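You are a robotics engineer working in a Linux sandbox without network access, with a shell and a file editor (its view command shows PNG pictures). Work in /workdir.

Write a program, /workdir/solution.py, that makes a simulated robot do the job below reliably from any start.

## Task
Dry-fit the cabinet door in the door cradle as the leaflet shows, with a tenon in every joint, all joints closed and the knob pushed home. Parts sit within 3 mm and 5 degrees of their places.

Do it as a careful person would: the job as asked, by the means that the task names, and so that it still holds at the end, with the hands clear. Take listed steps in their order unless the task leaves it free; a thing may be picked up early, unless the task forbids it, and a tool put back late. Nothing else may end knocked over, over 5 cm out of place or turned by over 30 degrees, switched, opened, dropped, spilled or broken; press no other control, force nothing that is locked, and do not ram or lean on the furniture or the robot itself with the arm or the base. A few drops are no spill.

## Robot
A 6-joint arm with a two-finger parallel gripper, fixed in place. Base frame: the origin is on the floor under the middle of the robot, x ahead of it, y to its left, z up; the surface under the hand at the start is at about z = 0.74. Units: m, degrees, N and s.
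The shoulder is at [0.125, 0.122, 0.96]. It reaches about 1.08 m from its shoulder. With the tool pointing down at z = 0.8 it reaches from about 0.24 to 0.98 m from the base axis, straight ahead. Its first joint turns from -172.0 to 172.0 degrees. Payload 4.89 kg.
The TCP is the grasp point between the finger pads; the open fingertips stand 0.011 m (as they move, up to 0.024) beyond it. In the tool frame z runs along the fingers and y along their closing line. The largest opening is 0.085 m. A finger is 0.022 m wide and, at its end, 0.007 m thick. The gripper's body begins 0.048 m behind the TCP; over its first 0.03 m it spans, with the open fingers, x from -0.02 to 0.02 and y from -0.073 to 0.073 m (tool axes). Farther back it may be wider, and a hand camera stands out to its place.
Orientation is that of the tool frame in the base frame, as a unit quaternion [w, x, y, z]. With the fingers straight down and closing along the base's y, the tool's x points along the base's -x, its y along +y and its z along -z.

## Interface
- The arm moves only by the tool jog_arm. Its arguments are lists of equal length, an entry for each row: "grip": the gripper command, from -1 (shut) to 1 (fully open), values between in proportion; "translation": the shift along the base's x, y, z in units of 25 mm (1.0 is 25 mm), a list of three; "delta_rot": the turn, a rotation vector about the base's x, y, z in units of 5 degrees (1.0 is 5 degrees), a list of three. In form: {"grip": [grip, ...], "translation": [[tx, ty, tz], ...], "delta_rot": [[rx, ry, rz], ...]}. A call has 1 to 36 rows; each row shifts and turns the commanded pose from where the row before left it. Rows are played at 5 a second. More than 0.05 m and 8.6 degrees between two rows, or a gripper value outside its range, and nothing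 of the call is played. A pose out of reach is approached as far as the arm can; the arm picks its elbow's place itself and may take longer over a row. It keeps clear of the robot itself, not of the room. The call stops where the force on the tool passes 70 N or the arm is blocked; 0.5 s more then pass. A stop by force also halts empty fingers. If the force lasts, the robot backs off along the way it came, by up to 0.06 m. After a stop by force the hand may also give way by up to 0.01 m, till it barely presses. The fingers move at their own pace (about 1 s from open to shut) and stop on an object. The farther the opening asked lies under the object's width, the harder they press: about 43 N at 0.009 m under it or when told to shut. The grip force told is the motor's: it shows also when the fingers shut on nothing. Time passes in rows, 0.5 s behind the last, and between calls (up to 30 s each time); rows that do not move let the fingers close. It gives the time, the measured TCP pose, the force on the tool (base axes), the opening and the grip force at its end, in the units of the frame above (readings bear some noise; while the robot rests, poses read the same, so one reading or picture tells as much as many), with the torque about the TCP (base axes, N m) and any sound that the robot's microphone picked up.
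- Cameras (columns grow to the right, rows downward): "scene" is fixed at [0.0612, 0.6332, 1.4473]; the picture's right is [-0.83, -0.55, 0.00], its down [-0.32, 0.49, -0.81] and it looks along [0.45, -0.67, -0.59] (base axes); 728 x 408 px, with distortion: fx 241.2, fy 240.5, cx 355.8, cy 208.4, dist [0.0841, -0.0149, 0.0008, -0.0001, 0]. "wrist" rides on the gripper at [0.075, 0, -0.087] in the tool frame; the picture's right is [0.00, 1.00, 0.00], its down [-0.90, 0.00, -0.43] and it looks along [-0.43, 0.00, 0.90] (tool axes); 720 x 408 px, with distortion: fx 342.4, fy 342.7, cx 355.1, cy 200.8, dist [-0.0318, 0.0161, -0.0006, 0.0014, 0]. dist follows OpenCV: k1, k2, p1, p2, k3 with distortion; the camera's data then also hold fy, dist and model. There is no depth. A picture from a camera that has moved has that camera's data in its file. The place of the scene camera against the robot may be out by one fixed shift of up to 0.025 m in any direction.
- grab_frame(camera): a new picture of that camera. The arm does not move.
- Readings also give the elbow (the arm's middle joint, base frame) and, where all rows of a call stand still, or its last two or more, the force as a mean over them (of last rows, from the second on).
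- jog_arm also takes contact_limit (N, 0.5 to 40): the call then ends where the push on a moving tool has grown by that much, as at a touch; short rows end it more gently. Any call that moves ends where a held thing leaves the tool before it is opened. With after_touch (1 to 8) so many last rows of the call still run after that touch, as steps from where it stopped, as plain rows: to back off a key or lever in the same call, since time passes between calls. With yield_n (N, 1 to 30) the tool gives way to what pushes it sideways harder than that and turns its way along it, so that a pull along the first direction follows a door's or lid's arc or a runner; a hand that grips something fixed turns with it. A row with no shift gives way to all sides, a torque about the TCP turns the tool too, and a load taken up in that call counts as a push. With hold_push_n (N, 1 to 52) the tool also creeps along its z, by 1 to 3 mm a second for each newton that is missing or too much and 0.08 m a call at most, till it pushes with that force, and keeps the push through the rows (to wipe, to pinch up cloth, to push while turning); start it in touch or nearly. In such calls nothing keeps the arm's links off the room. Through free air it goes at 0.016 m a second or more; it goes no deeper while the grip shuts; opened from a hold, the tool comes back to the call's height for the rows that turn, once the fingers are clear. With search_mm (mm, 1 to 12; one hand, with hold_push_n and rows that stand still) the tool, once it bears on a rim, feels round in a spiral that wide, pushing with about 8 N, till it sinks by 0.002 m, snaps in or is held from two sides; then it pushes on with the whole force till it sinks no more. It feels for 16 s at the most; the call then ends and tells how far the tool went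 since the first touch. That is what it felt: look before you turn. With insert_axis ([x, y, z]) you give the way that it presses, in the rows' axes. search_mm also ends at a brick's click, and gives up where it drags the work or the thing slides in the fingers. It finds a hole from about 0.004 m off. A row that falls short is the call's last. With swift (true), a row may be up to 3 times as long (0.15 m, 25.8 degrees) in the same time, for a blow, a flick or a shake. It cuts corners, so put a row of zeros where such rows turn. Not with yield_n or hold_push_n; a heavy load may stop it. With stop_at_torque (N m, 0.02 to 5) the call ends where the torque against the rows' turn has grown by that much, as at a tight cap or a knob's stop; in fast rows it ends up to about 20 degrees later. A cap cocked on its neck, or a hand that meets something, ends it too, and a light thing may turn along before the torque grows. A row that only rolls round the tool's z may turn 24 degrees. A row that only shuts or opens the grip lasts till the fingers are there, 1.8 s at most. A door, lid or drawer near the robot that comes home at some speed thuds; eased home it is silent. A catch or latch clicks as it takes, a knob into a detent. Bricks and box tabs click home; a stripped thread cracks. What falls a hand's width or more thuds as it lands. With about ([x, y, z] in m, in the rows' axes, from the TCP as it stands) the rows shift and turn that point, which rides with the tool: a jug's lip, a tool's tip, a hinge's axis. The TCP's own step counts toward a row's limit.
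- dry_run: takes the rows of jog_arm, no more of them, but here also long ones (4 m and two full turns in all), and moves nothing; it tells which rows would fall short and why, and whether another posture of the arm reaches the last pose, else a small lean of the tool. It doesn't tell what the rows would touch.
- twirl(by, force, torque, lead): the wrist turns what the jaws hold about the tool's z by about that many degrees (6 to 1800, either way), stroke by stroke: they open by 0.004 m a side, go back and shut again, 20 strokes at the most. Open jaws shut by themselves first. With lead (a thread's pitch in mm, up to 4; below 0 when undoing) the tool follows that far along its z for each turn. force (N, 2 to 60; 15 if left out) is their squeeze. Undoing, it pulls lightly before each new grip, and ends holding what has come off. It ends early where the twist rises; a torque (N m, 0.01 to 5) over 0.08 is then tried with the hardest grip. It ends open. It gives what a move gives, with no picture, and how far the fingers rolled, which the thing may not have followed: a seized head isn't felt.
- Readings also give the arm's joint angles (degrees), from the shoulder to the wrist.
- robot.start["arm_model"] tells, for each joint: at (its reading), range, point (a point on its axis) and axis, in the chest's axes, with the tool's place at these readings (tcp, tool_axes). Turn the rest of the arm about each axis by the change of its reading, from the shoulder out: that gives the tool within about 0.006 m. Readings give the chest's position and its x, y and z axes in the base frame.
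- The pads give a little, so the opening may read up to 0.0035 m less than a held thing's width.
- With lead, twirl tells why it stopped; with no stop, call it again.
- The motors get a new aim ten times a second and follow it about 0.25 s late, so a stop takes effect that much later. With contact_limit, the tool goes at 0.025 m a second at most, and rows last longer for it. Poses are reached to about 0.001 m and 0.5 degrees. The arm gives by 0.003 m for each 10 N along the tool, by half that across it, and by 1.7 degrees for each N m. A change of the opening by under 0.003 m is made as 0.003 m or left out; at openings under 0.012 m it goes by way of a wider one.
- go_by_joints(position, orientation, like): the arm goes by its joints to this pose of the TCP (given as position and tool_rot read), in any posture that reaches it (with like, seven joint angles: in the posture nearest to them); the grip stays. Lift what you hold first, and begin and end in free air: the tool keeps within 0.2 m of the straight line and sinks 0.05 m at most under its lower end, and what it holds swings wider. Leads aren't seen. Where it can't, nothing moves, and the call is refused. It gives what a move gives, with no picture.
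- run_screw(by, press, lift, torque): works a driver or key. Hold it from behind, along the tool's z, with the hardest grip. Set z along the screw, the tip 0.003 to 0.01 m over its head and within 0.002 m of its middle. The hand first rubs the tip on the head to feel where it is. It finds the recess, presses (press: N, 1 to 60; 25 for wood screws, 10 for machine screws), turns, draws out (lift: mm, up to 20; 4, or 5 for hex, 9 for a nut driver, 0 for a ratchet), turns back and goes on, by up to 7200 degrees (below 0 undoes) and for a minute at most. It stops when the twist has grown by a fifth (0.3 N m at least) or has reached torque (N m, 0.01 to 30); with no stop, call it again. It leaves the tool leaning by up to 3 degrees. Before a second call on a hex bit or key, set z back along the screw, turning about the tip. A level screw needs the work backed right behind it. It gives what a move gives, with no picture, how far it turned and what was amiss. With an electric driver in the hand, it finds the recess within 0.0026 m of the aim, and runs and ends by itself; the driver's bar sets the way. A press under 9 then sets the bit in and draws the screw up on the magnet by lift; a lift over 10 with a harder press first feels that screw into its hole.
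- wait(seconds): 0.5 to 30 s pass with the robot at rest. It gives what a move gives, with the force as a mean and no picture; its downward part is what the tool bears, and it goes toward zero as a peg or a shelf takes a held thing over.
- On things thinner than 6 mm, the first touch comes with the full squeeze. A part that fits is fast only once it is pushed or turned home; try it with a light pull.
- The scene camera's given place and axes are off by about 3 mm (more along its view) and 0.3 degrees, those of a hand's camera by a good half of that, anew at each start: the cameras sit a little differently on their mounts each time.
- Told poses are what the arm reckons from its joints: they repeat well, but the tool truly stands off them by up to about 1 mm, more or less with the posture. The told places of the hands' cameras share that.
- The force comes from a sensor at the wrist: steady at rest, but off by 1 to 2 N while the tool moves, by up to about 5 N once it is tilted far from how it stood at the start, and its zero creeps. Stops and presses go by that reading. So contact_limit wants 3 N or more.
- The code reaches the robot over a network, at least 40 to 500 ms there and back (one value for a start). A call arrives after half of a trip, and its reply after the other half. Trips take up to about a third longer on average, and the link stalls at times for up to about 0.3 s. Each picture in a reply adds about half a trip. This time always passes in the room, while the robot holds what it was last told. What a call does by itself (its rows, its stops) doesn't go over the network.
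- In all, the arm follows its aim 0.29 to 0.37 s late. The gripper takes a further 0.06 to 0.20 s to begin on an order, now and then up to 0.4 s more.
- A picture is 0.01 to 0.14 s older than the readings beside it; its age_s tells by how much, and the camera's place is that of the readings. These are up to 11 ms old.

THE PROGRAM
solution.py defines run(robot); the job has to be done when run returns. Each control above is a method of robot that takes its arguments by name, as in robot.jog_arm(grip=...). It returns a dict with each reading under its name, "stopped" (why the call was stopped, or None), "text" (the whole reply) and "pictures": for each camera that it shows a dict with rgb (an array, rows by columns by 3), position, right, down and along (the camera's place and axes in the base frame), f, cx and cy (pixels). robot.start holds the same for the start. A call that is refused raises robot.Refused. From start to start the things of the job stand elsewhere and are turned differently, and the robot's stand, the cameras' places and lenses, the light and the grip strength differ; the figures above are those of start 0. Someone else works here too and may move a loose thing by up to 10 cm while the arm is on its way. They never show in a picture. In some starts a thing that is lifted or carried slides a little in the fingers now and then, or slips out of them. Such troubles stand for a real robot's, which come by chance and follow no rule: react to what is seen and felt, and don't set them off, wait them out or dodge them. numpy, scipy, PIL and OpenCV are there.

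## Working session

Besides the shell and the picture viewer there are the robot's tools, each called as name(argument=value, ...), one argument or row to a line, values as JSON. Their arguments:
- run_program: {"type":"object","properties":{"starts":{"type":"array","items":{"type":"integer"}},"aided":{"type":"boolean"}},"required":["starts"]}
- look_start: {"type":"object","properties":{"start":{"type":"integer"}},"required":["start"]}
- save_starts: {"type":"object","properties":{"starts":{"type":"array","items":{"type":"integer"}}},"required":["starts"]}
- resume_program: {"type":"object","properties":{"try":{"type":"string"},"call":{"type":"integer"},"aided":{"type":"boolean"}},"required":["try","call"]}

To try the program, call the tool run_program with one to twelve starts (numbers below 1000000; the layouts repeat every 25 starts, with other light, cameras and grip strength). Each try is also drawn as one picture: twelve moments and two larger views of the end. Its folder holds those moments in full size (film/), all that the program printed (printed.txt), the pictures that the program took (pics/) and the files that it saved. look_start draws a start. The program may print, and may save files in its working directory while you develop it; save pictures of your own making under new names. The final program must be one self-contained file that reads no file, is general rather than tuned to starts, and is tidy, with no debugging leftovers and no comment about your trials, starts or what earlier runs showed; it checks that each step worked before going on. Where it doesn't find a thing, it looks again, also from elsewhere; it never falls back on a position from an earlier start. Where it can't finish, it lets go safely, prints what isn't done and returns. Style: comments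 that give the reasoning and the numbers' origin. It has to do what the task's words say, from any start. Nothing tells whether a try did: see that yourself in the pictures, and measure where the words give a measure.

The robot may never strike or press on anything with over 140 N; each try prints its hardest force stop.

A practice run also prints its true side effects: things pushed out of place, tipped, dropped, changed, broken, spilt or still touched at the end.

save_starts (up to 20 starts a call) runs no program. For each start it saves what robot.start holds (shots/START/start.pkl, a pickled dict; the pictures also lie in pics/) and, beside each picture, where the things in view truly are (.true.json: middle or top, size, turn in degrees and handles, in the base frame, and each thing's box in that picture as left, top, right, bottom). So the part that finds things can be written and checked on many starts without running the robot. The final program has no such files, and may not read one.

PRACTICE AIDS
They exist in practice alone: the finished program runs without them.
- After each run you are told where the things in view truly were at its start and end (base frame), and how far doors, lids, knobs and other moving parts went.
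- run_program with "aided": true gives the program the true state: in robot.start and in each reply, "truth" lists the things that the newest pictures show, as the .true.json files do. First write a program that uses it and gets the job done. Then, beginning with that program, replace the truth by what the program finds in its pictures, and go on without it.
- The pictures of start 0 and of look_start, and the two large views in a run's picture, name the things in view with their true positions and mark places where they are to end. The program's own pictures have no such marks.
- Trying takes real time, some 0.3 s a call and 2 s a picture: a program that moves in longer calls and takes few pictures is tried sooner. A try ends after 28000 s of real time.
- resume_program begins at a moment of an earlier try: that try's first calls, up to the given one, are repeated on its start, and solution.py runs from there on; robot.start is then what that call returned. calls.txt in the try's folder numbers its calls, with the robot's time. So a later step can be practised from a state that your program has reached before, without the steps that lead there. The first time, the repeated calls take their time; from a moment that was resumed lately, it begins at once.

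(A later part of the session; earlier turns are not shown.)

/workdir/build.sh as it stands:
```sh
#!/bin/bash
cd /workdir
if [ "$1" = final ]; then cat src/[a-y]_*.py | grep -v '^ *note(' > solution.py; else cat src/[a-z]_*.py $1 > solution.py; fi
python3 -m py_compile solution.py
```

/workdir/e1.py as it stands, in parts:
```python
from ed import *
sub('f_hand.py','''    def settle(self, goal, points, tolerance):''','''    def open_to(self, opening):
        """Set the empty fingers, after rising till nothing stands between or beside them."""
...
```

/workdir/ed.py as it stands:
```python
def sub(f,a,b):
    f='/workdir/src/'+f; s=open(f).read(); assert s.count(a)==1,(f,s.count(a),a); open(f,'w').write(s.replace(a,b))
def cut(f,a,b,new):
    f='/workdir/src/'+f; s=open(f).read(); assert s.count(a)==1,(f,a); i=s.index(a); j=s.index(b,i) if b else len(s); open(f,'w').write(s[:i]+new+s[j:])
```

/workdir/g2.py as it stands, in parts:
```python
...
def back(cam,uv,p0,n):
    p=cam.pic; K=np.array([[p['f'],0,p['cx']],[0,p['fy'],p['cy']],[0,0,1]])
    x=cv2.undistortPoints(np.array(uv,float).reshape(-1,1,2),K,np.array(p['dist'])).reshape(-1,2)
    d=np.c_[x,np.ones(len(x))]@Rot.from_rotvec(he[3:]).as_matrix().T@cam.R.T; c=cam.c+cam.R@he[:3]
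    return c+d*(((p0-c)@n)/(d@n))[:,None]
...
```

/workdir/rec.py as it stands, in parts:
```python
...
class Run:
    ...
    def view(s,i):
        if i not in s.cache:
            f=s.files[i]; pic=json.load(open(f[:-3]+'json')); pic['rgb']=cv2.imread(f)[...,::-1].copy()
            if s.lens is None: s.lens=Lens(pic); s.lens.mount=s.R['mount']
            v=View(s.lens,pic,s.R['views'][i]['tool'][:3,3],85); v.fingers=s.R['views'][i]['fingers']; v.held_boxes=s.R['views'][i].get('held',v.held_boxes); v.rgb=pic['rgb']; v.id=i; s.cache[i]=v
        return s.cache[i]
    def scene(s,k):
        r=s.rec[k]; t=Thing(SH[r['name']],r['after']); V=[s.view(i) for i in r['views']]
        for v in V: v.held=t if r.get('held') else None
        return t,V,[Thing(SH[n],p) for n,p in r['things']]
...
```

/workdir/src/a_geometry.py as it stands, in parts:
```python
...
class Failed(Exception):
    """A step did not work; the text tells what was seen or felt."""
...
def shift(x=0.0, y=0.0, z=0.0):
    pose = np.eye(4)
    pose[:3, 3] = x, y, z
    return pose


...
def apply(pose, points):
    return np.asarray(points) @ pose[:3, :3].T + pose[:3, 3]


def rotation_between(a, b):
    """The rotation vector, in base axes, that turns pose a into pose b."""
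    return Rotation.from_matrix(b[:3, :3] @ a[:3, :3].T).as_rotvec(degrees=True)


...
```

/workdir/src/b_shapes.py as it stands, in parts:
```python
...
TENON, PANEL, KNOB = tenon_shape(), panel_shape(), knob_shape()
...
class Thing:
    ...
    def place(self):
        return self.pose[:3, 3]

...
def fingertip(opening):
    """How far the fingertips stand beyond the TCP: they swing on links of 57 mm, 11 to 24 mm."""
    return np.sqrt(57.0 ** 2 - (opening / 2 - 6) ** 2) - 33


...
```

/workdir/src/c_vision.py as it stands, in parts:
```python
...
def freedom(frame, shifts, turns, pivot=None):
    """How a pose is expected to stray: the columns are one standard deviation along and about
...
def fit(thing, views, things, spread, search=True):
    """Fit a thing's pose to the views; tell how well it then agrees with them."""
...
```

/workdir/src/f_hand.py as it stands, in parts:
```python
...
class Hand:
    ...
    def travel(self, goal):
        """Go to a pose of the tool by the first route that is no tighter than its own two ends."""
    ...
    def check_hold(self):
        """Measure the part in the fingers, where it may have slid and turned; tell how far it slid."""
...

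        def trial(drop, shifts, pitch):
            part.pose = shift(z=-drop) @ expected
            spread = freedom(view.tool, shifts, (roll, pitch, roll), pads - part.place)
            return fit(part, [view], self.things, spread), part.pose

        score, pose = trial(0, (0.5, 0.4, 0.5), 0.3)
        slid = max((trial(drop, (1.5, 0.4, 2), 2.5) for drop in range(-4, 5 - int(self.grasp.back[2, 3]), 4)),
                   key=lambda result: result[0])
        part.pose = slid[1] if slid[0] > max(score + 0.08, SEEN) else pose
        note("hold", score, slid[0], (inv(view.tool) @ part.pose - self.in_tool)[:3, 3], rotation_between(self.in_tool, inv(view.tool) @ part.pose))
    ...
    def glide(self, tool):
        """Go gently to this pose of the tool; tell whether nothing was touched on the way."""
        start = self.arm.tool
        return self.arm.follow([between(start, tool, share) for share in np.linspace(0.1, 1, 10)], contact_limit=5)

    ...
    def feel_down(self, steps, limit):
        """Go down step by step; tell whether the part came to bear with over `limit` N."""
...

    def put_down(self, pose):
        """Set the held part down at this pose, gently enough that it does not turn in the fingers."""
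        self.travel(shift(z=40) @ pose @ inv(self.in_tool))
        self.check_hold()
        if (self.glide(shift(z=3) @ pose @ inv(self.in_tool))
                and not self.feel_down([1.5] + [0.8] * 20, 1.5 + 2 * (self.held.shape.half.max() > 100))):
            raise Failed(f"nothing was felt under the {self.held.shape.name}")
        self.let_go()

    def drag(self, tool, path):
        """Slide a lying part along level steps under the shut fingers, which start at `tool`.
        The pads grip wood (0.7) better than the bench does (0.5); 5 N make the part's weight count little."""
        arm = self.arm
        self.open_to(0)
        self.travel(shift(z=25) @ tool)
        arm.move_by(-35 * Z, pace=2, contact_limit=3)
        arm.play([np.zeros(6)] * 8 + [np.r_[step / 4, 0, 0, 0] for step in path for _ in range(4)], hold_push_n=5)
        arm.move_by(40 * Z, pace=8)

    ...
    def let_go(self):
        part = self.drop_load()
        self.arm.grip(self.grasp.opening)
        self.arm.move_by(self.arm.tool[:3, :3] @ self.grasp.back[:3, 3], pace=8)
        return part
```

View /workdir/pics/m1.png

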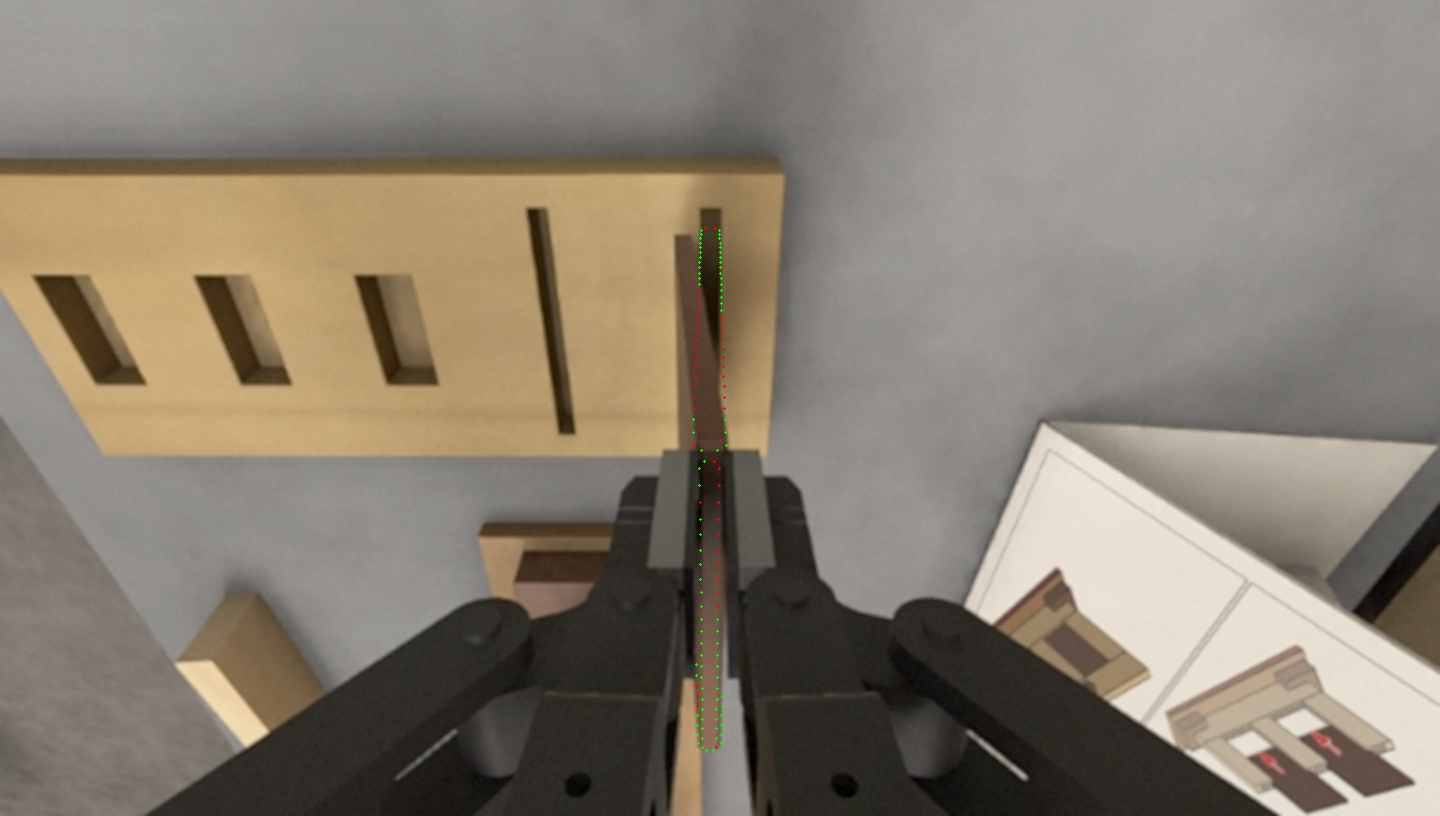

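```bash
cd /workdir; cat src/c_vision.py
```

```text
# ---------------------------------------------------------------------------------------------
# Seeing: fitting a shape's edges to the wrist camera's pictures
# ---------------------------------------------------------------------------------------------

class Lens:
    """The wrist camera's optics, and its mount, which differs a little from the told one."""

    def __init__(self, picture):
        self.focal = np.array([picture["f"], picture["fy"]])
        self.centre = np.array([picture["cx"], picture["cy"]])
        self.distortion = picture["dist"]
        self.size = np.array(picture["rgb"].shape[1::-1])
        self.mount = CAMERA

    def project(self, points):
        """Pixels of points in the camera's frame; those far out of view land far outside."""
        x, y = np.clip(points[:, :2] / np.maximum(points[:, 2:], 1e-3), -2, 2).T
        k1, k2, p1, p2, k3 = self.distortion
        r2 = x * x + y * y
        radial = 1 + r2 * (k1 + r2 * (k2 + r2 * k3))
        return self.centre + self.focal * np.c_[
            x * radial + 2 * p1 * x * y + p2 * (r2 + 2 * x * x),
            y * radial + 2 * p2 * x * y + p1 * (r2 + 2 * y * y)]

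    def rays(self, pixels):
        """The way back: for each pixel, the point at depth 1."""
        points = np.c_[(pixels - self.centre) / self.focal, np.ones(len(pixels))]
        for _ in range(3):
            points[:, :2] += (pixels - self.project(points)) / self.focal
        return points

    def shows(self, pixels, border=4):
        return ((pixels > border) & (pixels < self.size - 1 - border)).all(1)


def outline(thing, project):
    """Samples (point, direction) along the silhouette of a thing's rounded bodies."""
    clouds = [apply(thing.pose, body) for body in thing.shape.bodies]
    pixels = [project(cloud).astype(np.float32) for cloud in clouds]
    hulls = [cv2.convexHull(p, returnPoints=False)[:, 0] for p in pixels]
    result = []
    for k, (cloud, hull) in enumerate(zip(clouds, hulls)):
        ring = np.r_[hull, hull[0]]
        run = np.r_[0, np.cumsum(norm(np.diff(pixels[k][ring], axis=0), axis=1))]
        marks = np.arange(1, run[-1] - 1, max(2.5, run[-1] / 70))
        before, points, after = (
            np.array([np.interp(marks + d, run, c) for c in cloud[ring].T]).T for d in (-1, 0, 1))
        others = [p[h] for i, (p, h) in enumerate(zip(pixels, hulls)) if i != k]
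        free = [all(cv2.pointPolygonTest(other, tuple(pixel), True) < -1 for other in others)
                for pixel in project(points)]
        result.append(np.c_[points, unit(after - before)][np.array(free, bool)])
    return result


class View:
    """One picture of the wrist camera, with the tool's pose and the fingers that are in it."""

    def __init__(self, lens, picture, position, opening):
        self.lens = lens
        # The camera's axes are told with more digits than the tool's own orientation.
        axes = np.array([picture["right"], picture["down"], picture["along"]]).T
        self.tool = shift(*position)
        self.tool[:3, :3] = Rotation.from_matrix(axes).as_matrix() @ CAMERA[:3, :3].T
        self.fingers = self.tool @ grown(finger_boxes(opening), 1.0)
        self.held, self.held_boxes = None, NO_BOXES
        self.image = cv2.GaussianBlur(picture["rgb"].astype(np.float32), (0, 0), 0.7)
        # An edge is as sure as it stands out from the grain, which the median slope measures.
        self.grain = max(1.0, np.median(norm(self.image[:, 1:] - self.image[:, :-1], axis=2)))

    @property
    def camera(self):
        return self.tool @ self.lens.mount

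    def project(self, points):
        return self.lens.project(apply(inv(self.camera), points))

    def sample(self, pixels):
        pixels = pixels.astype(np.float32)
        return cv2.remap(self.image, pixels[..., 0], pixels[..., 1], cv2.INTER_CUBIC,
                         borderMode=cv2.BORDER_REPLICATE)

    def unmasked(self):
        """1 where the picture shows the room, 0 where it shows the fingers."""
        mask = np.ones(self.image.shape[:2], np.uint8)
        for finger in self.fingers:
            cv2.fillConvexPoly(mask, cv2.convexHull(self.project(corners(finger)).astype(np.int32)), 0)
        return cv2.erode(mask, np.ones((9, 9)), borderValue=0)

    def sees(self, points, obstacles):
        eye, blockers = self.camera[:3, 3], np.concatenate([self.fingers, obstacles])
        return self.lens.shows(self.project(points)) & (first_hit(eye, points - eye, blockers) >= 1)

    def edges(self, thing, things):
        """The samples (point, direction) of a thing's edges that this picture can show."""
        edges = moved_edges(thing.pose, thing.shape.edges)
        to_eye = unit(self.camera[:3, 3] - edges[:, :3])
        facing = np.maximum((edges[:, 6:9] * to_eye).sum(1), (edges[:, 9:] * to_eye).sum(1))
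        edges = np.vstack([edges[facing > 0.12, :6], *outline(thing, self.project)])
        # Shrunk a little, the boxes do not hide the edges that lie in their own faces.
        solids = boxes_of(things, [thing, self.held])
        solids = grown(np.concatenate([solids, boxes_of([] if thing.shape.bodies else [thing])]), -0.3)
        if thing is not self.held:
            solids = np.concatenate([solids, self.held_boxes])
        return edges[self.sees(edges[:, :3], solids)]


class Tracks:
    """For each edge sample in a view: the picture's slope along a short track across the edge,
    and how far along that track (px) a step of the thing or of the camera's mount moves it."""

    STEP = 0.5

    def __init__(self, view, thing, things, reach):
        edges = view.edges(thing, things)
        self.count = len(edges)
        if self.count == 0:
            return
        into = inv(view.camera)
        self.points, local = edges[:, :3], apply(into, edges[:, :3])
        self.pixels = view.lens.project(local)
        along = unit(view.project(self.points + 0.1 * edges[:, 3:]) - self.pixels)
        self.across = along[:, ::-1] * (-1, 1)
        pull = np.c_[self.across, -(self.across * local[:, :2]).sum(1) / local[:, 2]]
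        pull *= view.lens.focal[0] / local[:, 2:]
        force = pull @ into[:3, :3]
        self.by_thing = np.c_[force, np.radians(np.cross(self.points - thing.place, force))]
        self.by_mount = -np.c_[pull, np.radians(np.cross(local, pull))]

        spots = np.arange(-reach - 1, reach + 1.1, self.STEP)
        tracks = self.pixels[:, None] + spots[:, None] * self.across[:, None]
        colours = np.mean([view.sample(tracks + d * along[:, None]) for d in (-1, 0, 1)], axis=0)
        self.spots = spots[1:-1]
        self.slope = norm(colours[:, 2:] - colours[:, :-2], axis=2) / view.grain
        self.ridges = np.zeros_like(self.slope)
        middle = self.slope[:, 1:-1]
        self.ridges[:, 1:-1] = middle * (middle >= self.slope[:, 2:]) * (middle > self.slope[:, :-2])

    def nearest(self, reach):
        """Where the likeliest edge lies on each track (px), and how sure it is (0 to 1)."""
        sure = sureness(self.ridges)
        best = (sure * np.exp(-0.5 * (self.spots / (0.6 * reach)) ** 2)).argmax(1)
        best, rows = np.clip(best, 1, len(self.spots) - 2), np.arange(self.count)
        a, b, c = (self.slope[rows, best + d] for d in (-1, 0, 1))
        offsets = self.spots[best] + self.STEP * (a - c) / (2 * np.minimum(a - 2 * b + c, -1e-6))
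        return np.clip(offsets, -reach - 1, reach + 1), sure[rows, best]


def sureness(slope):
    """Half sure at three times the grain; beyond that a stronger edge counts little more."""
    return slope ** 2 / (slope ** 2 + 9)


def tracks_of(thing, views, things, reach):
    return [t for t in (Tracks(view, thing, things, reach) for view in views) if t.count]


def support(thing, views, things):
    """For each edge sample in view: how well the picture bears it out (0 to 1), and the
    direction in which it pins the thing down."""
    rows = [np.empty((0, 4))]
    for tracks in tracks_of(thing, views, things, 2):
        offsets, sure = tracks.nearest(2)
        rows.append(np.c_[sure * np.exp(-0.5 * (offsets / 0.8) ** 2), unit(tracks.by_thing[:, :3])])
    rows = np.vstack(rows)
    return rows[:, 0], rows[:, 1:]


def agreement(thing, views, things):
    """The share of a thing's edges in view that the pictures bear out."""
    scores, _ = support(thing, views, things)
    return scores.sum() / max(len(scores), 12)


def weakest_agreement(thing, views, things):
    """The same for the level direction that is borne out least: a model that has slid along
    some long edge still agrees well on the whole, but not here."""
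    scores, directions = support(thing, views, things)
    level = directions[:, :2]
    shares = np.linalg.solve(level.T @ level + np.eye(2), level.T @ (scores[:, None] * level))
    return np.linalg.eigvals(shares).real.min()


def evidence(thing, views, things):
    """A sum for telling like shapes apart: edges that show add to it, missing ones take away."""
    return (support(thing, views, things)[0] - 0.35).sum()


def freedom(frame, shifts, turns, pivot=None):
    """How a pose is expected to stray: the columns are one standard deviation along and about
    each axis of `frame`.  The turns are about the point `pivot`, given from the pose's origin."""
    axes = frame[:3, :3]
    result = np.zeros((6, 6))
    result[:3, :3], result[3:, 3:] = axes * shifts, axes * turns
    if pivot is not None:
        result[:3, 3:] = np.cross(pivot, np.radians(result[3:, 3:].T)).T
    return result


def on_level(shifts, heading_spread, rise=0.0):
    """The spread of a thing that rests on a level top, whose height is known to `rise`."""
    return freedom(UPRIGHT, (shifts, shifts, rise), (0, 0, heading_spread))


def resting_spread(thing, shifts):
    """The spread of a thing at rest that is known to about `shifts` mm; one that rests on a level
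    top keeps its tilt and nearly its height, but a panel can lean by 5 degrees in its slot."""
    angle = np.degrees(shifts / max(60, thing.shape.half.max()))
    if thing.shape is PANEL and abs(thing.pose[2, 2]) > np.cos(np.radians(7)):
        return freedom(thing.pose, (shifts, shifts / 2, 0.3), (1.5 * shifts, 0, angle), -50 * Z)
    if abs(thing.pose[2, :3]).max() > np.cos(np.radians(1.5)):
        return on_level(shifts, angle, 0.3)
    return freedom(UPRIGHT, [shifts] * 3, [angle] * 3)


def snap(thing, views, things, spread):
    """Move a thing to the best of many trial poses; this tells close parallel edges apart."""
    reach = 30
    all_tracks = tracks_of(thing, views, things, reach)
    if not all_tracks:
        return
    moves = np.vstack([t.by_thing for t in all_tracks]) @ spread
    ridges = sureness(np.vstack([t.ridges for t in all_tracks])).astype(np.float32)
    spots, rows = all_tracks[0].spots, np.arange(len(moves))[:, None]
    random = np.random.default_rng(0)
    best = np.zeros((6, 1))
    for scatter, blur in ((1.2, 2.5), (0.4, 1.5), (0.15, 0.8)):
        bell = np.exp(-0.5 * ((spots[:, None] - spots) / blur) ** 2).astype(np.float32)
        support = np.max([np.roll(ridges, d, axis=1) * bell[0, abs(d)]
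                          for d in range(-int(5 * blur), int(5 * blur) + 1)], axis=0)
        support[:, [0, -1]] = 0
        trials = np.c_[best, np.repeat(best, 1200 // best.shape[1], axis=1)]
        trials[:, best.shape[1]:] += scatter * random.normal(size=(6, 1200))
        columns = np.rint((moves @ trials - spots[0]) / Tracks.STEP).astype(int)
        scores = support[rows, np.clip(columns, 0, len(spots) - 1)].mean(0)
        best = trials[:, np.argsort(0.004 * (trials ** 2).sum(0) - scores)[:12]]
    thing.pose = nudged(thing.pose, spread @ best[:, 0])


def adjust(spreads, views, things, reaches, strayed=(), mount_spread=np.zeros((6, 6))):
    """Robust least squares for the poses of the things in `spreads` and for the camera's mount.
    `strayed` tells, in standard deviations, how far they have come from what was expected."""
    lens, size = views[0].lens, 6 * len(spreads) + 6
    strayed = np.pad(strayed, (0, size - len(strayed)))
    for reach in reaches:
        moves, found = [], []
        for k, (thing, spread) in enumerate(spreads.items()):
            for tracks in tracks_of(thing, views, things, reach):
                moves.append(np.c_[np.pad(tracks.by_thing @ spread, ((0, 0), (6 * k, size - 12 - 6 * k))),
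                                   tracks.by_mount @ mount_spread])
                found.append(tracks.nearest(reach))
        if not moves:
            return
        moves, (offsets, sure), step = np.vstack(moves), np.hstack(found), np.zeros(size)
        for _ in range(8):
            # Neighbouring samples share their errors, so each counts as good to only 0.7 px.
            weights = sure / (1 + ((offsets - moves @ step) / (reach / 4)) ** 2) / 0.7 ** 2
            step = np.linalg.solve(moves.T @ (weights[:, None] * moves) + np.eye(size),
                                   moves.T @ (weights * offsets) - strayed)
        strayed = strayed + step
        for (thing, spread), own in zip(spreads.items(), step.reshape(-1, 6)):
            thing.pose = nudged(thing.pose, spread @ own)
        lens.mount = lens.mount @ nudged(np.eye(4), mount_spread @ step[-6:])


def fit(thing, views, things, spread, search=True):
    """Fit a thing's pose to the views; tell how well it then agrees with them."""
    start = thing.pose
    if search:
        snap(thing, views, things, spread)
    moved = np.r_[thing.place - start[:3, 3], rotation_between(start, thing.pose)]
    adjust({thing: spread}, views, things, (3, 2, 2), np.linalg.pinv(spread) @ moved)
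    return agreement(thing, views, things)


def calibrate(targets, views, things):
    """Fit the camera's mount, which is told to about 2 mm and 0.2 degrees, along with things
    that stand on the table and show in many views."""
    adjust({target: on_level(2, 0.5) for target in targets}, views, things, (6, 4, 3, 2, 2),
           mount_spread=np.diag([2, 2, 2, 0.25, 0.25, 0.25]))
```

```bash
cd /workdir; cat src/a_geometry.py; cat src/d_search.py
```

```text
"""Dry-fit the cabinet door in its cradle, in the order of the leaflet.

The program keeps a model of every thing on the bench and fits the models' edges to the pictures
of the wrist camera.  Each part is looked at just before it is taken, again in the hand and again
where it was put.  Lengths are in mm and angles in degrees; a pose is a 4 x 4 matrix.
"""
import contextlib
import functools
import heapq
import itertools

import cv2
import numpy as np
from numpy.linalg import inv, norm
from scipy import fft
from scipy.spatial.transform import Rotation

TABLE = 740.0
X, Y, Z = np.eye(3)
UPRIGHT = np.eye(4)


class Failed(Exception):
    """A step did not work; the text tells what was seen or felt."""


# ---------------------------------------------------------------------------------------------
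# Poses and boxes
# ---------------------------------------------------------------------------------------------

def shift(x=0.0, y=0.0, z=0.0):
    pose = np.eye(4)
    pose[:3, 3] = x, y, z
    return pose


def turn(x=0.0, y=0.0, z=0.0):
    """The pose that turns by this rotation vector."""
    pose = np.eye(4)
    pose[:3, :3] = cv2.Rodrigues(np.radians([x, y, z]))[0]
    return pose


def apply(pose, points):
    return np.asarray(points) @ pose[:3, :3].T + pose[:3, 3]


def rotation_between(a, b):
    """The rotation vector, in base axes, that turns pose a into pose b."""
    return Rotation.from_matrix(b[:3, :3] @ a[:3, :3].T).as_rotvec(degrees=True)


def nudged(pose, step):
    """The pose after a shift (step[:3]) and a turn about its origin (step[3:]), in base axes."""
    result = turn(*step[3:]) @ pose
    result[:3, 3] = pose[:3, 3] + step[:3]
    return result


def about(point, turned):
    """The turn made about this point instead of the origin."""
    return shift(*point) @ turned @ shift(*np.negative(point))


def between(a, b, share):
    return nudged(a, share * np.r_[b[:3, 3] - a[:3, 3], rotation_between(a, b)])


def heading(pose):
    return np.degrees(np.arctan2(pose[1, 0], pose[0, 0]))


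def unit(vectors):
    return vectors / np.maximum(norm(vectors, axis=-1, keepdims=True), 1e-9)


def righting(axis):
    """The rotation vector that turns this unit vector straight up."""
    return np.degrees(np.arccos(min(1, axis[2]))) * unit(np.cross(axis, Z))


def box(x0, x1, y0, y1, z0, z1):
    """A box is the matrix that maps the cube from -1 to 1 onto it, so a pose can multiply it."""
    scale = np.diag([abs(x1 - x0) / 2, abs(y1 - y0) / 2, abs(z1 - z0) / 2, 1])
    return shift((x0 + x1) / 2, (y0 + y1) / 2, (z0 + z1) / 2) @ scale


def rod(a, b, across, half_width, half_depth, overhang=0.0):
    """The box along the line from a to b whose width lies in the direction `across`."""
    along = unit(b - a)
    result = shift(*(a + b) / 2)
    result[:3, :3] = np.c_[along * (norm(b - a) / 2 + overhang), across * half_width,
                           np.cross(along, across) * half_depth]
    return result


def grown(boxes, margin):
    result = np.array(boxes)
    result[..., :3, :3] *= 1 + margin / norm(result[..., :3, :3], axis=-2, keepdims=True)
    return result


def corners(boxes):
    cube = np.array([(*signs, 1) for signs in itertools.product((-1, 1), repeat=3)])
    return (boxes @ cube.T)[..., :3, :].swapaxes(-1, -2).reshape(-1, 3)


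def clearance(these, those, enough=40.0):
    """The least gap between two sets of boxes (below 0: overlap), by separating axes."""
    extent_a, extent_b = abs(these[:, :3, :3]).sum(2), abs(those[:, :3, :3]).sum(2)
    apart = abs(these[:, None, :3, 3] - those[:, :3, 3]) - extent_a[:, None] - extent_b
    i, j = np.nonzero(apart.max(2) < enough)
    if len(i) == 0:
        return enough
    a, b = these[i, :3, :3], those[j, :3, :3]
    edges_a, edges_b = unit(a.swapaxes(1, 2)), unit(b.swapaxes(1, 2))
    crossed = np.cross(edges_a[:, :, None], edges_b[:, None]).reshape(-1, 9, 3)
    # Parallel edges span no axis; the small term puts a harmless one in its place.
    axes = unit(np.concatenate([edges_a, edges_b, crossed + 1e-6 * Z], axis=1))
    offset = (these[i, :3, 3] - those[j, :3, 3])[..., None]
    gaps = abs(axes @ offset)[..., 0] - abs(axes @ a).sum(2) - abs(axes @ b).sum(2)
    return min(enough, gaps.max(1).min())


def first_hit(eye, rays, boxes):
    """After how many of its lengths each ray from the eye meets a box; inf if it meets none."""
    into = inv(boxes)
    start = (into[:, :3, :3] @ eye + into[:, :3, 3])[:, None]
    rays = rays @ into[:, :3, :3].swapaxes(1, 2) + 1e-12
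    near, far = (-1 - start) / rays, (1 - start) / rays
    enter, leave = np.minimum(near, far).max(2), np.maximum(near, far).min(2)
    return np.where((enter < leave) & (leave > 0), enter, np.inf).min(0)


# ---------------------------------------------------------------------------------------------
# Finding: where on the bench a shape's top outline shows in several pictures at once
# ---------------------------------------------------------------------------------------------

CELL = 2.0
BENCH_X = np.arange(340.0, 1140.0, CELL)
BENCH_Y = np.arange(-740.0, 540.0, CELL)


# The attitudes in which a part can rest on a level top, in groups: upright first, and each group
# at most a quarter turn of the hand from an earlier one.  The knob lies on its head's rim and peg,
# tilted by 72 degrees; let go at 100 degrees, it sinks into that attitude.
ON_END, ON_FACE, UPSIDE_DOWN = [turn(y=90), turn(y=-90)], [turn(x=90), turn(x=-90)], [turn(x=180)]
ATTITUDES = {PLAIN_STILE: [[UPRIGHT], ON_END, ON_FACE + UPSIDE_DOWN],
             BORED_STILE: [[UPRIGHT], ON_END, ON_FACE + UPSIDE_DOWN],
             END_RAIL: [[UPRIGHT] + UPSIDE_DOWN, ON_END + ON_FACE],
             TWIN_RAIL: [[UPRIGHT] + UPSIDE_DOWN, ON_END + ON_FACE],
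             TENON: [[UPRIGHT] + UPSIDE_DOWN, ON_FACE],
             KNOB: [[turn(y=tilt) @ way for tilt in tilts for way in KNOB.symmetries]
                    for tilts in ((72, 0), (100,), (180,))]}


def resting(shape, attitude, floor=TABLE):
    """The pose of a shape that rests in this attitude over the base frame's origin."""
    surface = np.vstack(shape.bodies) if shape.bodies else corners(shape.boxes)
    return shift(z=floor - apply(attitude, surface)[:, 2].min()) @ attitude


class Survey:
    """A set of views in which things are searched for."""

    def __init__(self, views):
        self.views = views
        self.spectra = {}

    def spectrum(self, height):
        """The views' edges laid onto the level plane at this height, as a Fourier transform.

        An edge is a complex number of twice its angle.  Edges that truly lie at this height fall
        on the same cell from every view and add up; all others smear out.
        """
        if height not in self.spectra:
            grid = np.stack(np.meshgrid(BENCH_X, BENCH_Y, [height], indexing="ij"), -1)[:, :, 0]
            total, count = np.zeros(grid.shape[:2], np.complex64), np.zeros(grid.shape[:2])
            for view in self.views:
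                pixels = view.project(grid.reshape(-1, 3)).reshape(*grid.shape[:2], 2)
                plan = cv2.GaussianBlur(view.sample(pixels), (0, 0), 0.7)
                slope = np.gradient(plan, axis=0) + 1j * np.gradient(plan, axis=1)
                field = (slope ** 2).sum(2) / view.grain ** 2
                shown = cv2.remap(view.unmasked(), pixels.astype(np.float32), None, cv2.INTER_NEAREST)
                total += shown * field / (abs(field) + 16)
                count += shown
            self.spectra[height] = fft.fft2((total / np.maximum(count, 1.5)).astype(np.complex64))
        return self.spectra[height]

    def candidates(self, shape, rest, number):
        """The poses, best first, at which the shape's level outline matches the laid-out edges."""
        edges = moved_edges(rest, shape.edges)[:, :6]
        if shape.bodies:
            edges = np.vstack(outline(Thing(shape, rest), lambda points: points[:, :2]))
        else:
            edges = edges[edges[:, 2] > edges[:, 2].max() - 0.1]
        spectrum = self.spectrum(round(edges[:, 2].mean()))
        points, normals = edges[:, :2] @ (1, 1j), edges[:, 3:5] @ (1j, -1)
        best = np.full(spectrum.shape, -1.0)
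        headings = np.zeros(spectrum.shape)
        # From one heading to the next the outline's far end moves by two cells.  Only the stand
        # looks much different after half a turn.
        for angle in np.arange(0, np.pi * (1 + (shape is STAND)), 2 * CELL / abs(points).max()):
            cells = points * np.exp(1j * angle) / CELL
            pattern = np.zeros(spectrum.shape, np.complex64)
            np.add.at(pattern, (np.rint(cells.real).astype(int), np.rint(cells.imag).astype(int)),
                      (normals * np.exp(1j * angle)) ** 2)
            match = fft.ifft2(spectrum * fft.fft2(pattern).conj()).real / len(points)
            headings[match > best] = np.degrees(angle)
            best = np.maximum(best, match)
        i, j = np.nonzero(best == cv2.dilate(best, np.ones((9, 9))))
        order = np.argsort(-best[i, j])[:number]
        return [(best[i, j], shift(BENCH_X[i], BENCH_Y[j]) @ turn(z=headings[i, j]) @ rest)
                for i, j in zip(i[order], j[order])]

    def leaflet(self):
        """The leaflet is found as the sheet that is white inside its edges and not outside."""
        u, v = np.meshgrid(np.linspace(-225, 225, 16), np.linspace(-163.5, 163.5, 12))
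        inside = ((abs(u) < 210) & (abs(v) < 148.5)).ravel()
        marks = apply(SHEET, np.c_[u.ravel(), v.ravel(), 0 * u.ravel()])
        # In its least channel paper is the brightest thing in view; table and oak stay under 80 %.
        least = [view.image.min(2) * view.unmasked() for view in self.views]
        paper = np.percentile(least, 99.7)
        whites = [np.clip((image / paper - 0.74) / 0.12, 0, 1).astype(np.float32) for image in least]

        def match(trials):
            flat = (marks[:, :2] @ (1, 1j)) * np.exp(1j * np.radians(trials[:, 2:]))
            points = np.stack([flat.real + trials[:, :1], flat.imag + trials[:, 1:2],
                               0 * flat.real + marks[:, 2] + TABLE], -1).reshape(-1, 3)
            white = 0
            for view, mask in zip(self.views, whites):
                pixels = view.project(points).astype(np.float32).reshape(len(trials), -1, 2)
                white = white + cv2.remap(mask, pixels, None, cv2.INTER_LINEAR)
            return white[:, inside].sum(1) - 3 * white[:, ~inside].sum(1)

        random = np.random.default_rng(0)
        trials = random.uniform((750, -450, -115), (1150, 300, -65), (1500, 3))
        for scatter in (25, 12, 6, 3):
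            best = trials[np.argsort(-match(trials))[:10]]
            steps = random.normal(size=(400, 3)) * (scatter, scatter, scatter / 5)
            trials = np.vstack([best, np.repeat(best, 40, axis=0) + steps])
        x, y, angle = trials[match(trials).argmax()]
        return Thing(LEAFLET, shift(x, y, TABLE) @ turn(z=angle))


# ---------------------------------------------------------------------------------------------
# Finding a stray part, which may lie or lean any way: by the edges that no known thing explains
# ---------------------------------------------------------------------------------------------

class Traces:
    """For each pixel of a view: how far the nearest unexplained edge is, by its direction, and
    how deep the known room lies behind it (0 where the picture can tell nothing new)."""

    DIRECTIONS = 8

    def __init__(self, view, things, cradle):
        self.view = view
        size = view.lens.size
        pixels = np.mgrid[1.5:size[1]:4, 1.5:size[0]:4][::-1].reshape(2, -1).T
        eye, rays = view.camera[:3, 3], view.lens.rays(pixels) @ view.camera[:3, :3].T
        depth = first_hit(eye, rays, np.concatenate([[bench_frame(cradle) @ BENCH], boxes_of(things)]))
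        # Print is full of edges, and so is the room beyond the bench.
        printed = [*grown(boxes_of(t for t in things if t.shape is LEAFLET), 8), cradle.pose @ LETTERING]
        depth[first_hit(eye, rays, np.array(printed)) <= depth] = 0
        depth = cv2.erode(np.float32(depth.reshape(size[::-1] // 4)), np.ones((2, 2)))
        self.depth = cv2.resize(depth, tuple(size), interpolation=cv2.INTER_NEAREST)
        telling = view.unmasked()
        for thing in things:
            edges = view.edges(thing, things)
            ends = np.stack([view.project(edges[:, :3] + d * edges[:, 3:]) for d in (-3, 3)], 1)
            cv2.polylines(telling, np.rint(ends).astype(np.int32), False, 0, 3)
        self.depth *= telling

        # Slopes in grains per pixel.  A true edge loses half of its slope in a wide blur, a shadow none.
        slope, soft = ((cv2.Sobel(image, -1, 1, 0) + 1j * cv2.Sobel(image, -1, 0, 1)) / (8 * view.grain)
                       for image in (view.image, cv2.GaussianBlur(view.image, (0, 0), 3)))
        ridges = cv2.Canny(np.int16(100 * slope.real), np.int16(100 * slope.imag), 170, 330, L2gradient=True)
        edges = (ridges > 0) & (self.depth > 0) & (norm(slope, axis=2) - norm(soft, axis=2) > 1.3)
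        doubled = np.angle((slope ** 2).sum(2))
        self.distance = np.uint8([  # in quarter pixels
            4 * cv2.distanceTransform(np.uint8(~edges | (np.cos(doubled - angle) < 0.75)), cv2.DIST_L2, 3).clip(0, 63)
            for angle in np.arange(self.DIRECTIONS) * 2 * np.pi / self.DIRECTIONS])

    def evidence(self, sketch, poses, blur):
        """For each pose: edges that show add to it, missing ones take away; `blur` is in mm."""
        lens, poses = self.view.lens, inv(self.view.camera) @ poses
        turns, places = poses[:, :3, :3].swapaxes(1, 2), poses[:, None, :3, 3]
        points = sketch[:, :3] @ turns + places
        if sketch.shape[1] == 6:  # a rounded shape shows a point where its surface is seen edgewise
            across = sketch[:, 3:] @ turns
            shown = 3 * (abs((across * unit(points)).sum(2)) < 0.2)
        else:
            across = np.cross(points, sketch[:, 3:6] @ turns)
            shown = np.minimum(*((faces @ turns * points).sum(2) for faces in (sketch[:, 6:9], sketch[:, 9:]))) < 0
        pixels = np.rint(lens.project(points.reshape(-1, 3))).astype(int)
        u, v = np.clip(pixels, 0, lens.size - 1).T.reshape(2, len(poses), -1)
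        direction = np.rint(np.arctan2(across[..., 1], across[..., 0]) / np.pi * self.DIRECTIONS).astype(int)
        miss = self.distance[direction % self.DIRECTIONS, v, u] / 4 * points[..., 2] / lens.focal[0]
        shown = shown * (points[..., 2] < self.depth[v, u] + 3)
        return (shown * (np.exp(-0.5 * (miss / blur) ** 2) - 0.3)).mean(1)


class Relief:
    """The heights of what is known to stand on the table, in cells of 3 mm."""

    def __init__(self, things):
        self.corner = np.array([BENCH_X[0], BENCH_Y[0]])
        cells = np.mgrid[BENCH_X[0]:BENCH_X[-1]:3, BENCH_Y[0]:BENCH_Y[-1]:3, 0:1][..., 0].transpose(1, 2, 0)
        sky, ground = 1e7 * Z, np.concatenate([[TABLE_TOP], boxes_of(things)])
        self.heights = np.array([sky[2] * (1 - first_hit(sky, row - sky, ground)) for row in cells])

    def drop(self, poses, points):
        """The poses, moved up or down till the first of these points of the part bears."""
        points = points @ poses[:, :3, :3].swapaxes(1, 2) + poses[:, None, :3, 3]
        cells = (points[..., :2] - self.corner) / 3 + 0.5
        i, j = np.clip(cells, 0, np.subtract(self.heights.shape, 1)).astype(int).T
        poses = poses.copy()
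        poses[:, 2, 3] += (self.heights[i, j].T - points[..., 2]).max(1)
        return poses


def sketch_of(shape):
    """A few samples that stand for a shape: of its box's edges, or, for the knob, (point, normal)
    where it reaches farthest in each of many directions."""
    if shape is not KNOB:
        return box_edges(shape.boxes[0], shape.half.max() / 4)
    heights, angles = np.linspace(-0.99, 0.99, 120), 2.4 * np.arange(120)  # the golden angle spreads them evenly
    normals = np.c_[np.sqrt(1 - heights ** 2)[:, None] * np.c_[np.cos(angles), np.sin(angles)], heights]
    surface = np.vstack(shape.bodies)
    return np.c_[surface[(surface @ normals.T).argmax(0)], normals]


def hunt(shape, traces, relief, spot, scatter):
    """The pose near `spot` in which a shape's sketch best explains the traces, or None if nothing
    shows.  Many random poses are dropped onto the relief; the best breed, with ever less change."""
    random, sketch = np.random.default_rng(0), sketch_of(shape)
    levers = np.maximum(np.roll(shape.half, 1), np.roll(shape.half, 2))
    quarter_turns = Rotation.create_group("O")

    def dropped(places, scatter):
        """Half of them rest on a face, the others on an edge."""
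        count = len(places)
        angles = random.uniform(0, (45, 360), (count, 2)) * random.integers((0, 1), 2, (count, 2))
        poses = np.tile(UPRIGHT, (count, 1, 1))
        poses[:, :3, :3] = (Rotation.from_euler("xz", angles, degrees=True)
                            * quarter_turns[random.integers(24, size=count)]).as_matrix()
        poses[:, :3, 3] = random.normal(places, scatter)
        return relief.drop(poses, sketch[:, :3])

    def changed(poses, size):
        sizes = size * random.uniform(0.2, 1.5, (len(poses), 1)) * random.normal(size=(2, len(poses), 3))
        steps = np.tile(UPRIGHT, (len(poses), 1, 1))
        steps[:, :3, :3] = Rotation.from_rotvec(sizes[0] / levers).as_matrix()
        steps[:, :3, 3] = sizes[1] * (1 + shape.half / 60)  # long edges say little about lengthwise shifts
        return poses @ steps

    poses = dropped(np.tile(spot, (30000, 1)), scatter)
    for blur in np.geomspace(6, 1, 16):
        scores = np.concatenate([sum(trace.evidence(sketch, batch, blur) for trace in traces)
                                 for batch in np.array_split(poses, len(poses) // 1000)])
        best = poses[np.argsort(-scores)[:int(12 * blur ** 2)]]
        parents = best[random.integers(len(best), size=4000)]
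        poses = np.concatenate([best, changed(parents[:3000], blur / 2),
                                dropped(parents[3000:, :3, 3], shape.half.mean() / 3)])
    note("hunt", scores.max())
    return best[0] if scores.max() > 0.05 else None


def make_out(shape, pose, views, things, relief):
    """The pose that explains the views best, given that of a shape's sketch: any way round, and
    at rest on a level top unless leaning fits clearly better."""
    angle = np.degrees(1.5 / shape.half.max())
    ways = [UPRIGHT] if shape in (TENON, PANEL, KNOB) else [UPRIGHT, *HALF_TURNS]
    if shape is KNOB:  # the sketch tells mainly where its head is
        levels = [shift(*apply(pose, KNOB_HEAD)) @ turn(z=yaw) @ turn(y=tilt) @ shift(*-KNOB_HEAD)
                  for tilt in (0, 72, 180) for yaw in range(0, 360, 30 if tilt % 180 else 360)]
    else:
        up = pose[:3, abs(pose[2, :3]).argmax()]
        levels = [nudged(pose, np.r_[0, 0, 0, righting(up * np.sign(up[2]))]) @ way for way in ways]
    hull = sketch_of(shape) if shape is KNOB else box_edges(shape.boxes[0], 5)
    starts = [(pose @ way, [1.5] * 3, [angle] * 3, 1) for way in ways]
    starts += [(level, (1.5, 1.5, 0.3), (0, 0, angle), 1.2) for level in relief.drop(np.array(levels), hull[:, :3])]
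    ranked = []
    for start, shifts, turns, weight in starts:
        part = Thing(shape, start)
        fit(part, views, things, freedom(UPRIGHT, shifts, turns))
        ranked.append((weight * evidence(part, views, things), part.pose))
    note("make_out", np.array([score for score, _ in ranked]))
    pose = max(ranked, key=lambda entry: entry[0])[1]
    if shape is KNOB:  # turned about its axis so that one of the holds on it is level
        x, y, z = pose[:3, 2]
        return shift(*pose[:3, 3]) @ turn(z=np.degrees(np.arctan2(y, x))) @ turn(y=np.degrees(np.arctan2(np.hypot(x, y), z)))
    return pose
```

```bash
cd /workdir; cat ed.py; python3 - <<'E'
from ed import *
sub('f_hand.py','''        def trial(drop, shifts, pitch):
            part.pose = shift(z=-drop) @ expected
            spread = freedom(view.tool, shifts, (roll, pitch, roll), pads - part.place)
            return fit(part, [view], self.things, spread), part.pose

        score, pose = trial(0, (0.5, 0.4, 0.5), 0.3)
        slid = max((trial(drop, (1.5, 0.4, 2), 2.5) for drop in range(-4, 5 - int(self.grasp.back[2, 3]), 4)),
                   key=lambda result: result[0])
''','''        def trial(drop, shifts, pitch, sway):
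            part.pose = shift(z=-drop) @ expected
            spread = freedom(view.tool, shifts, (max(roll, sway), pitch, roll), pads - part.place)
            return fit(part, [view], self.things, spread), part.pose

        score, pose = trial(0, (0.5, 0.4, 0.5), 0.3, 0)
        # A panel that has slid out to the very fingertips can sway between them.
        depth = -int(self.grasp.back[2, 3])
        slid = max((trial(drop, (1.5, 0.4, 2), 2.5, 3 * (part.shape is PANEL and depth - drop < 32))
                    for drop in range(-4, depth + 5, 4)), key=lambda result: result[0])
''')
cut('f_hand.py','    def put_down(self, pose):','    def drag(self, tool, path):','''    def put_down(self, pose):
        """Set the held part down at this pose, gently enough that it does not turn in the fingers.
        Where it bears much too early, as on the rim of a slot, it is lifted and aimed a little aside."""
        for aside in (0, 1.5, -1.5, 3, -3, 0):
            self.travel(shift(z=40) @ pose @ inv(self.in_tool))
            self.check_hold()
            tool = shift(*aside * pose[:2, 1], 3) @ pose @ inv(self.in_tool)
            if not (touched := not self.glide(tool)) or self.arm.tool[2, 3] < tool[2, 3] + 8:
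                break
        if not touched and not self.feel_down([1.5] + [0.8] * 20, 1.5 + 2 * (self.held.shape.half.max() > 100)):
            raise Failed(f"nothing was felt under the {self.held.shape.name}")
        self.let_go()

''')
E
grep -n "def put_down" -A16 src/f_hand.py | head -30
./build.sh
cat > t1.py <<'E'
from rec import *
r=Run('046_start50')
t,V,T=r.scene(27); x=r.rec[27]; v=V[0]; expected=x['before']
print(v.tool[:3,3], expected[:3,3])
pads=apply(v.tool,(0,0,fingertip(6)-10))
for sway in (0.2,3):
  for drop in range(-4,31,4):
    t.pose=shift(z=-drop)@expected
    s=fit(t,V,T,freedom(v.tool,(1.5,.4,2),(sway,2.5,.2),pads-t.place))
    print(sway,drop,'%.2f'%s,t.place.round(1),rotation_between(expected,t.pose).round(1))
E
python3 t1.py
```

```text
def sub(f,a,b):
    f='/workdir/src/'+f; s=open(f).read(); assert s.count(a)==1,(f,s.count(a),a); open(f,'w').write(s.replace(a,b))
def cut(f,a,b,new):
    f='/workdir/src/'+f; s=open(f).read(); assert s.count(a)==1,(f,a); i=s.index(a); j=s.index(b,i) if b else len(s); open(f,'w').write(s[:i]+new+s[j:])
385:    def put_down(self, pose):
386-        """Set the held part down at this pose, gently enough that it does not turn in the fingers.
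387-        Where it bears much too early, as on the rim of a slot, it is lifted and aimed a little aside."""
388-        for aside in (0, 1.5, -1.5, 3, -3, 0):
389-            self.travel(shift(z=40) @ pose @ inv(self.in_tool))
390-            self.check_hold()
391-            tool = shift(*aside * pose[:2, 1], 3) @ pose @ inv(self.in_tool)
392-            if not (touched := not self.glide(tool)) or self.arm.tool[2, 3] < tool[2, 3] + 8:
393-                break
394-        if not touched and not self.feel_down([1.5] + [0.8] * 20, 1.5 + 2 * (self.held.shape.half.max() > 100)):
395-            raise Failed(f"nothing was felt under the {self.held.shape.name}")
396-        self.let_go()
397-
398-    def drag(self, tool, path):
399-        """Slide a lying part along level steps under the shut fingers, which start at `tool`.
400-        The pads grip wood (0.7) better than the bench does (0.5); 5 N make the part's weight count little."""
401-        arm = self.arm
[769.3 237.5 917.3] [769.74 200.93 850.05]
0.2 -4 0.50 [769.5 199.9 852.3] [-0.3 -0.1 -0. ]
0.2 0 0.50 [769.6 199.2 848.4] [-1.   0.  -0.1]
0.2 4 0.54 [769.6 200.4 844.2] [ 0.1  0.1 -0.2]
0.2 8 0.59 [769.6 201.5 840.3] [-0.   0.1 -0.2]
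0.2 12 0.59 [769.6 199.9 839.3] [-0.5  0.1 -0.2]
0.2 16 0.56 [769.7 203.4 834.7] [ 2.2  0.1 -0.2]
0.2 20 0.53 [769.7 202.6 831.3] [ 1.8  0.  -0. ]
0.2 24 0.51 [769.8 201.8 826.5] [ 0.9 -0.1  0.1]
0.2 28 0.49 [769.8 201.2 823.3] [-0.2 -0.2  0.2]
3 -4 0.54 [765.7 205.5 848.8] [ 6.   3.9 -0.5]
3 0 0.56 [765.1 205.4 847.4] [ 3.9  4.5 -0.6]
3 4 0.67 [764.7 204.  842.4] [ 1.9  4.9 -0.8]
3 8 0.69 [764.7 203.4 841.9] [ 1.1  4.8 -0.8]
3 12 0.78 [764.9 199.3 839. ] [-2.1  4.6 -0.7]
3 16 0.57 [769.6 199.8 836.2] [-0.6  0.1 -0.2]
3 20 0.53 [769.9 202.9 829.7] [ 0.8 -0.3  0.2]
3 24 0.50 [769.8 201.2 827.2] [ 0.6 -0.2  0.2]
3 28 0.49 [770.  202.6 821.8] [ 1.2 -0.4  0.3]
```

```bash
cd /workdir; python3 - <<'E'
from ed import *
sub('f_hand.py','depth - drop < 32','depth - drop < 28')
sub('f_hand.py','''            if not (touched := not self.glide(tool)) or self.arm.tool[2, 3] < tool[2, 3] + 8:
                break
        if not touched and not self.feel_down(''','''            afloat = self.glide(tool)
            if self.arm.tool[2, 3] < tool[2, 3] + 8:
                break
        if afloat and not self.feel_down(''')
E
./build.sh
cat > t1.py <<'E'
from rec import *
for name in ('042_start29','042_start36','042_start57','042_start60','043_start51','043_start53'):
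  r=Run(name); seen=set()
  for k,x in enumerate(r.rec):
    if x['by']=='trial' and x['name']=='panel' and x['call'] not in seen:
        seen.add(x['call']); t,V,T=r.scene(k); v=V[0]; expected=x['before']; pads=apply(v.tool,(0,0,fingertip(6)-18)); out=[]
        for drop in range(24,56,4):
            t.pose=shift(z=-drop)@expected
            out.append(fit(t,V,T,freedom(v.tool,(1.5,.4,2),(3,2.5,.2),pads-t.place)))
        old=max(y['score'] for y in r.rec if y['by']=='trial' and y['call']==x['call'])
        print(name,x['call'],'%.2f'%x['score'],'best old %.2f'%old,'new %.2f'%max(out))
E
python3 t1.py
```

```text
042_start29 579 0.61 best old 0.83 new 0.84
042_start29 638 0.83 best old 0.83 new 0.60
042_start36 589 0.81 best old 0.81 new 0.59
042_start36 649 0.76 best old 0.76 new 0.51
042_start57 656 0.85 best old 0.85 new 0.58
042_start57 713 0.59 best old 0.83 new 0.82
042_start57 723 0.80 best old 0.83 new 0.57
042_start57 737 0.81 best old 0.83 new 0.58
042_start60 656 0.77 best old 0.77 new 0.60
042_start60 716 0.73 best old 0.74 new 0.53
043_start51 814 0.62 best old 0.64 new 0.49
043_start51 875 0.74 best old 0.74 new 0.55
043_start53 649 0.81 best old 0.81 new 0.61
043_start53 709 0.86 best old 0.86 new 0.54
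```

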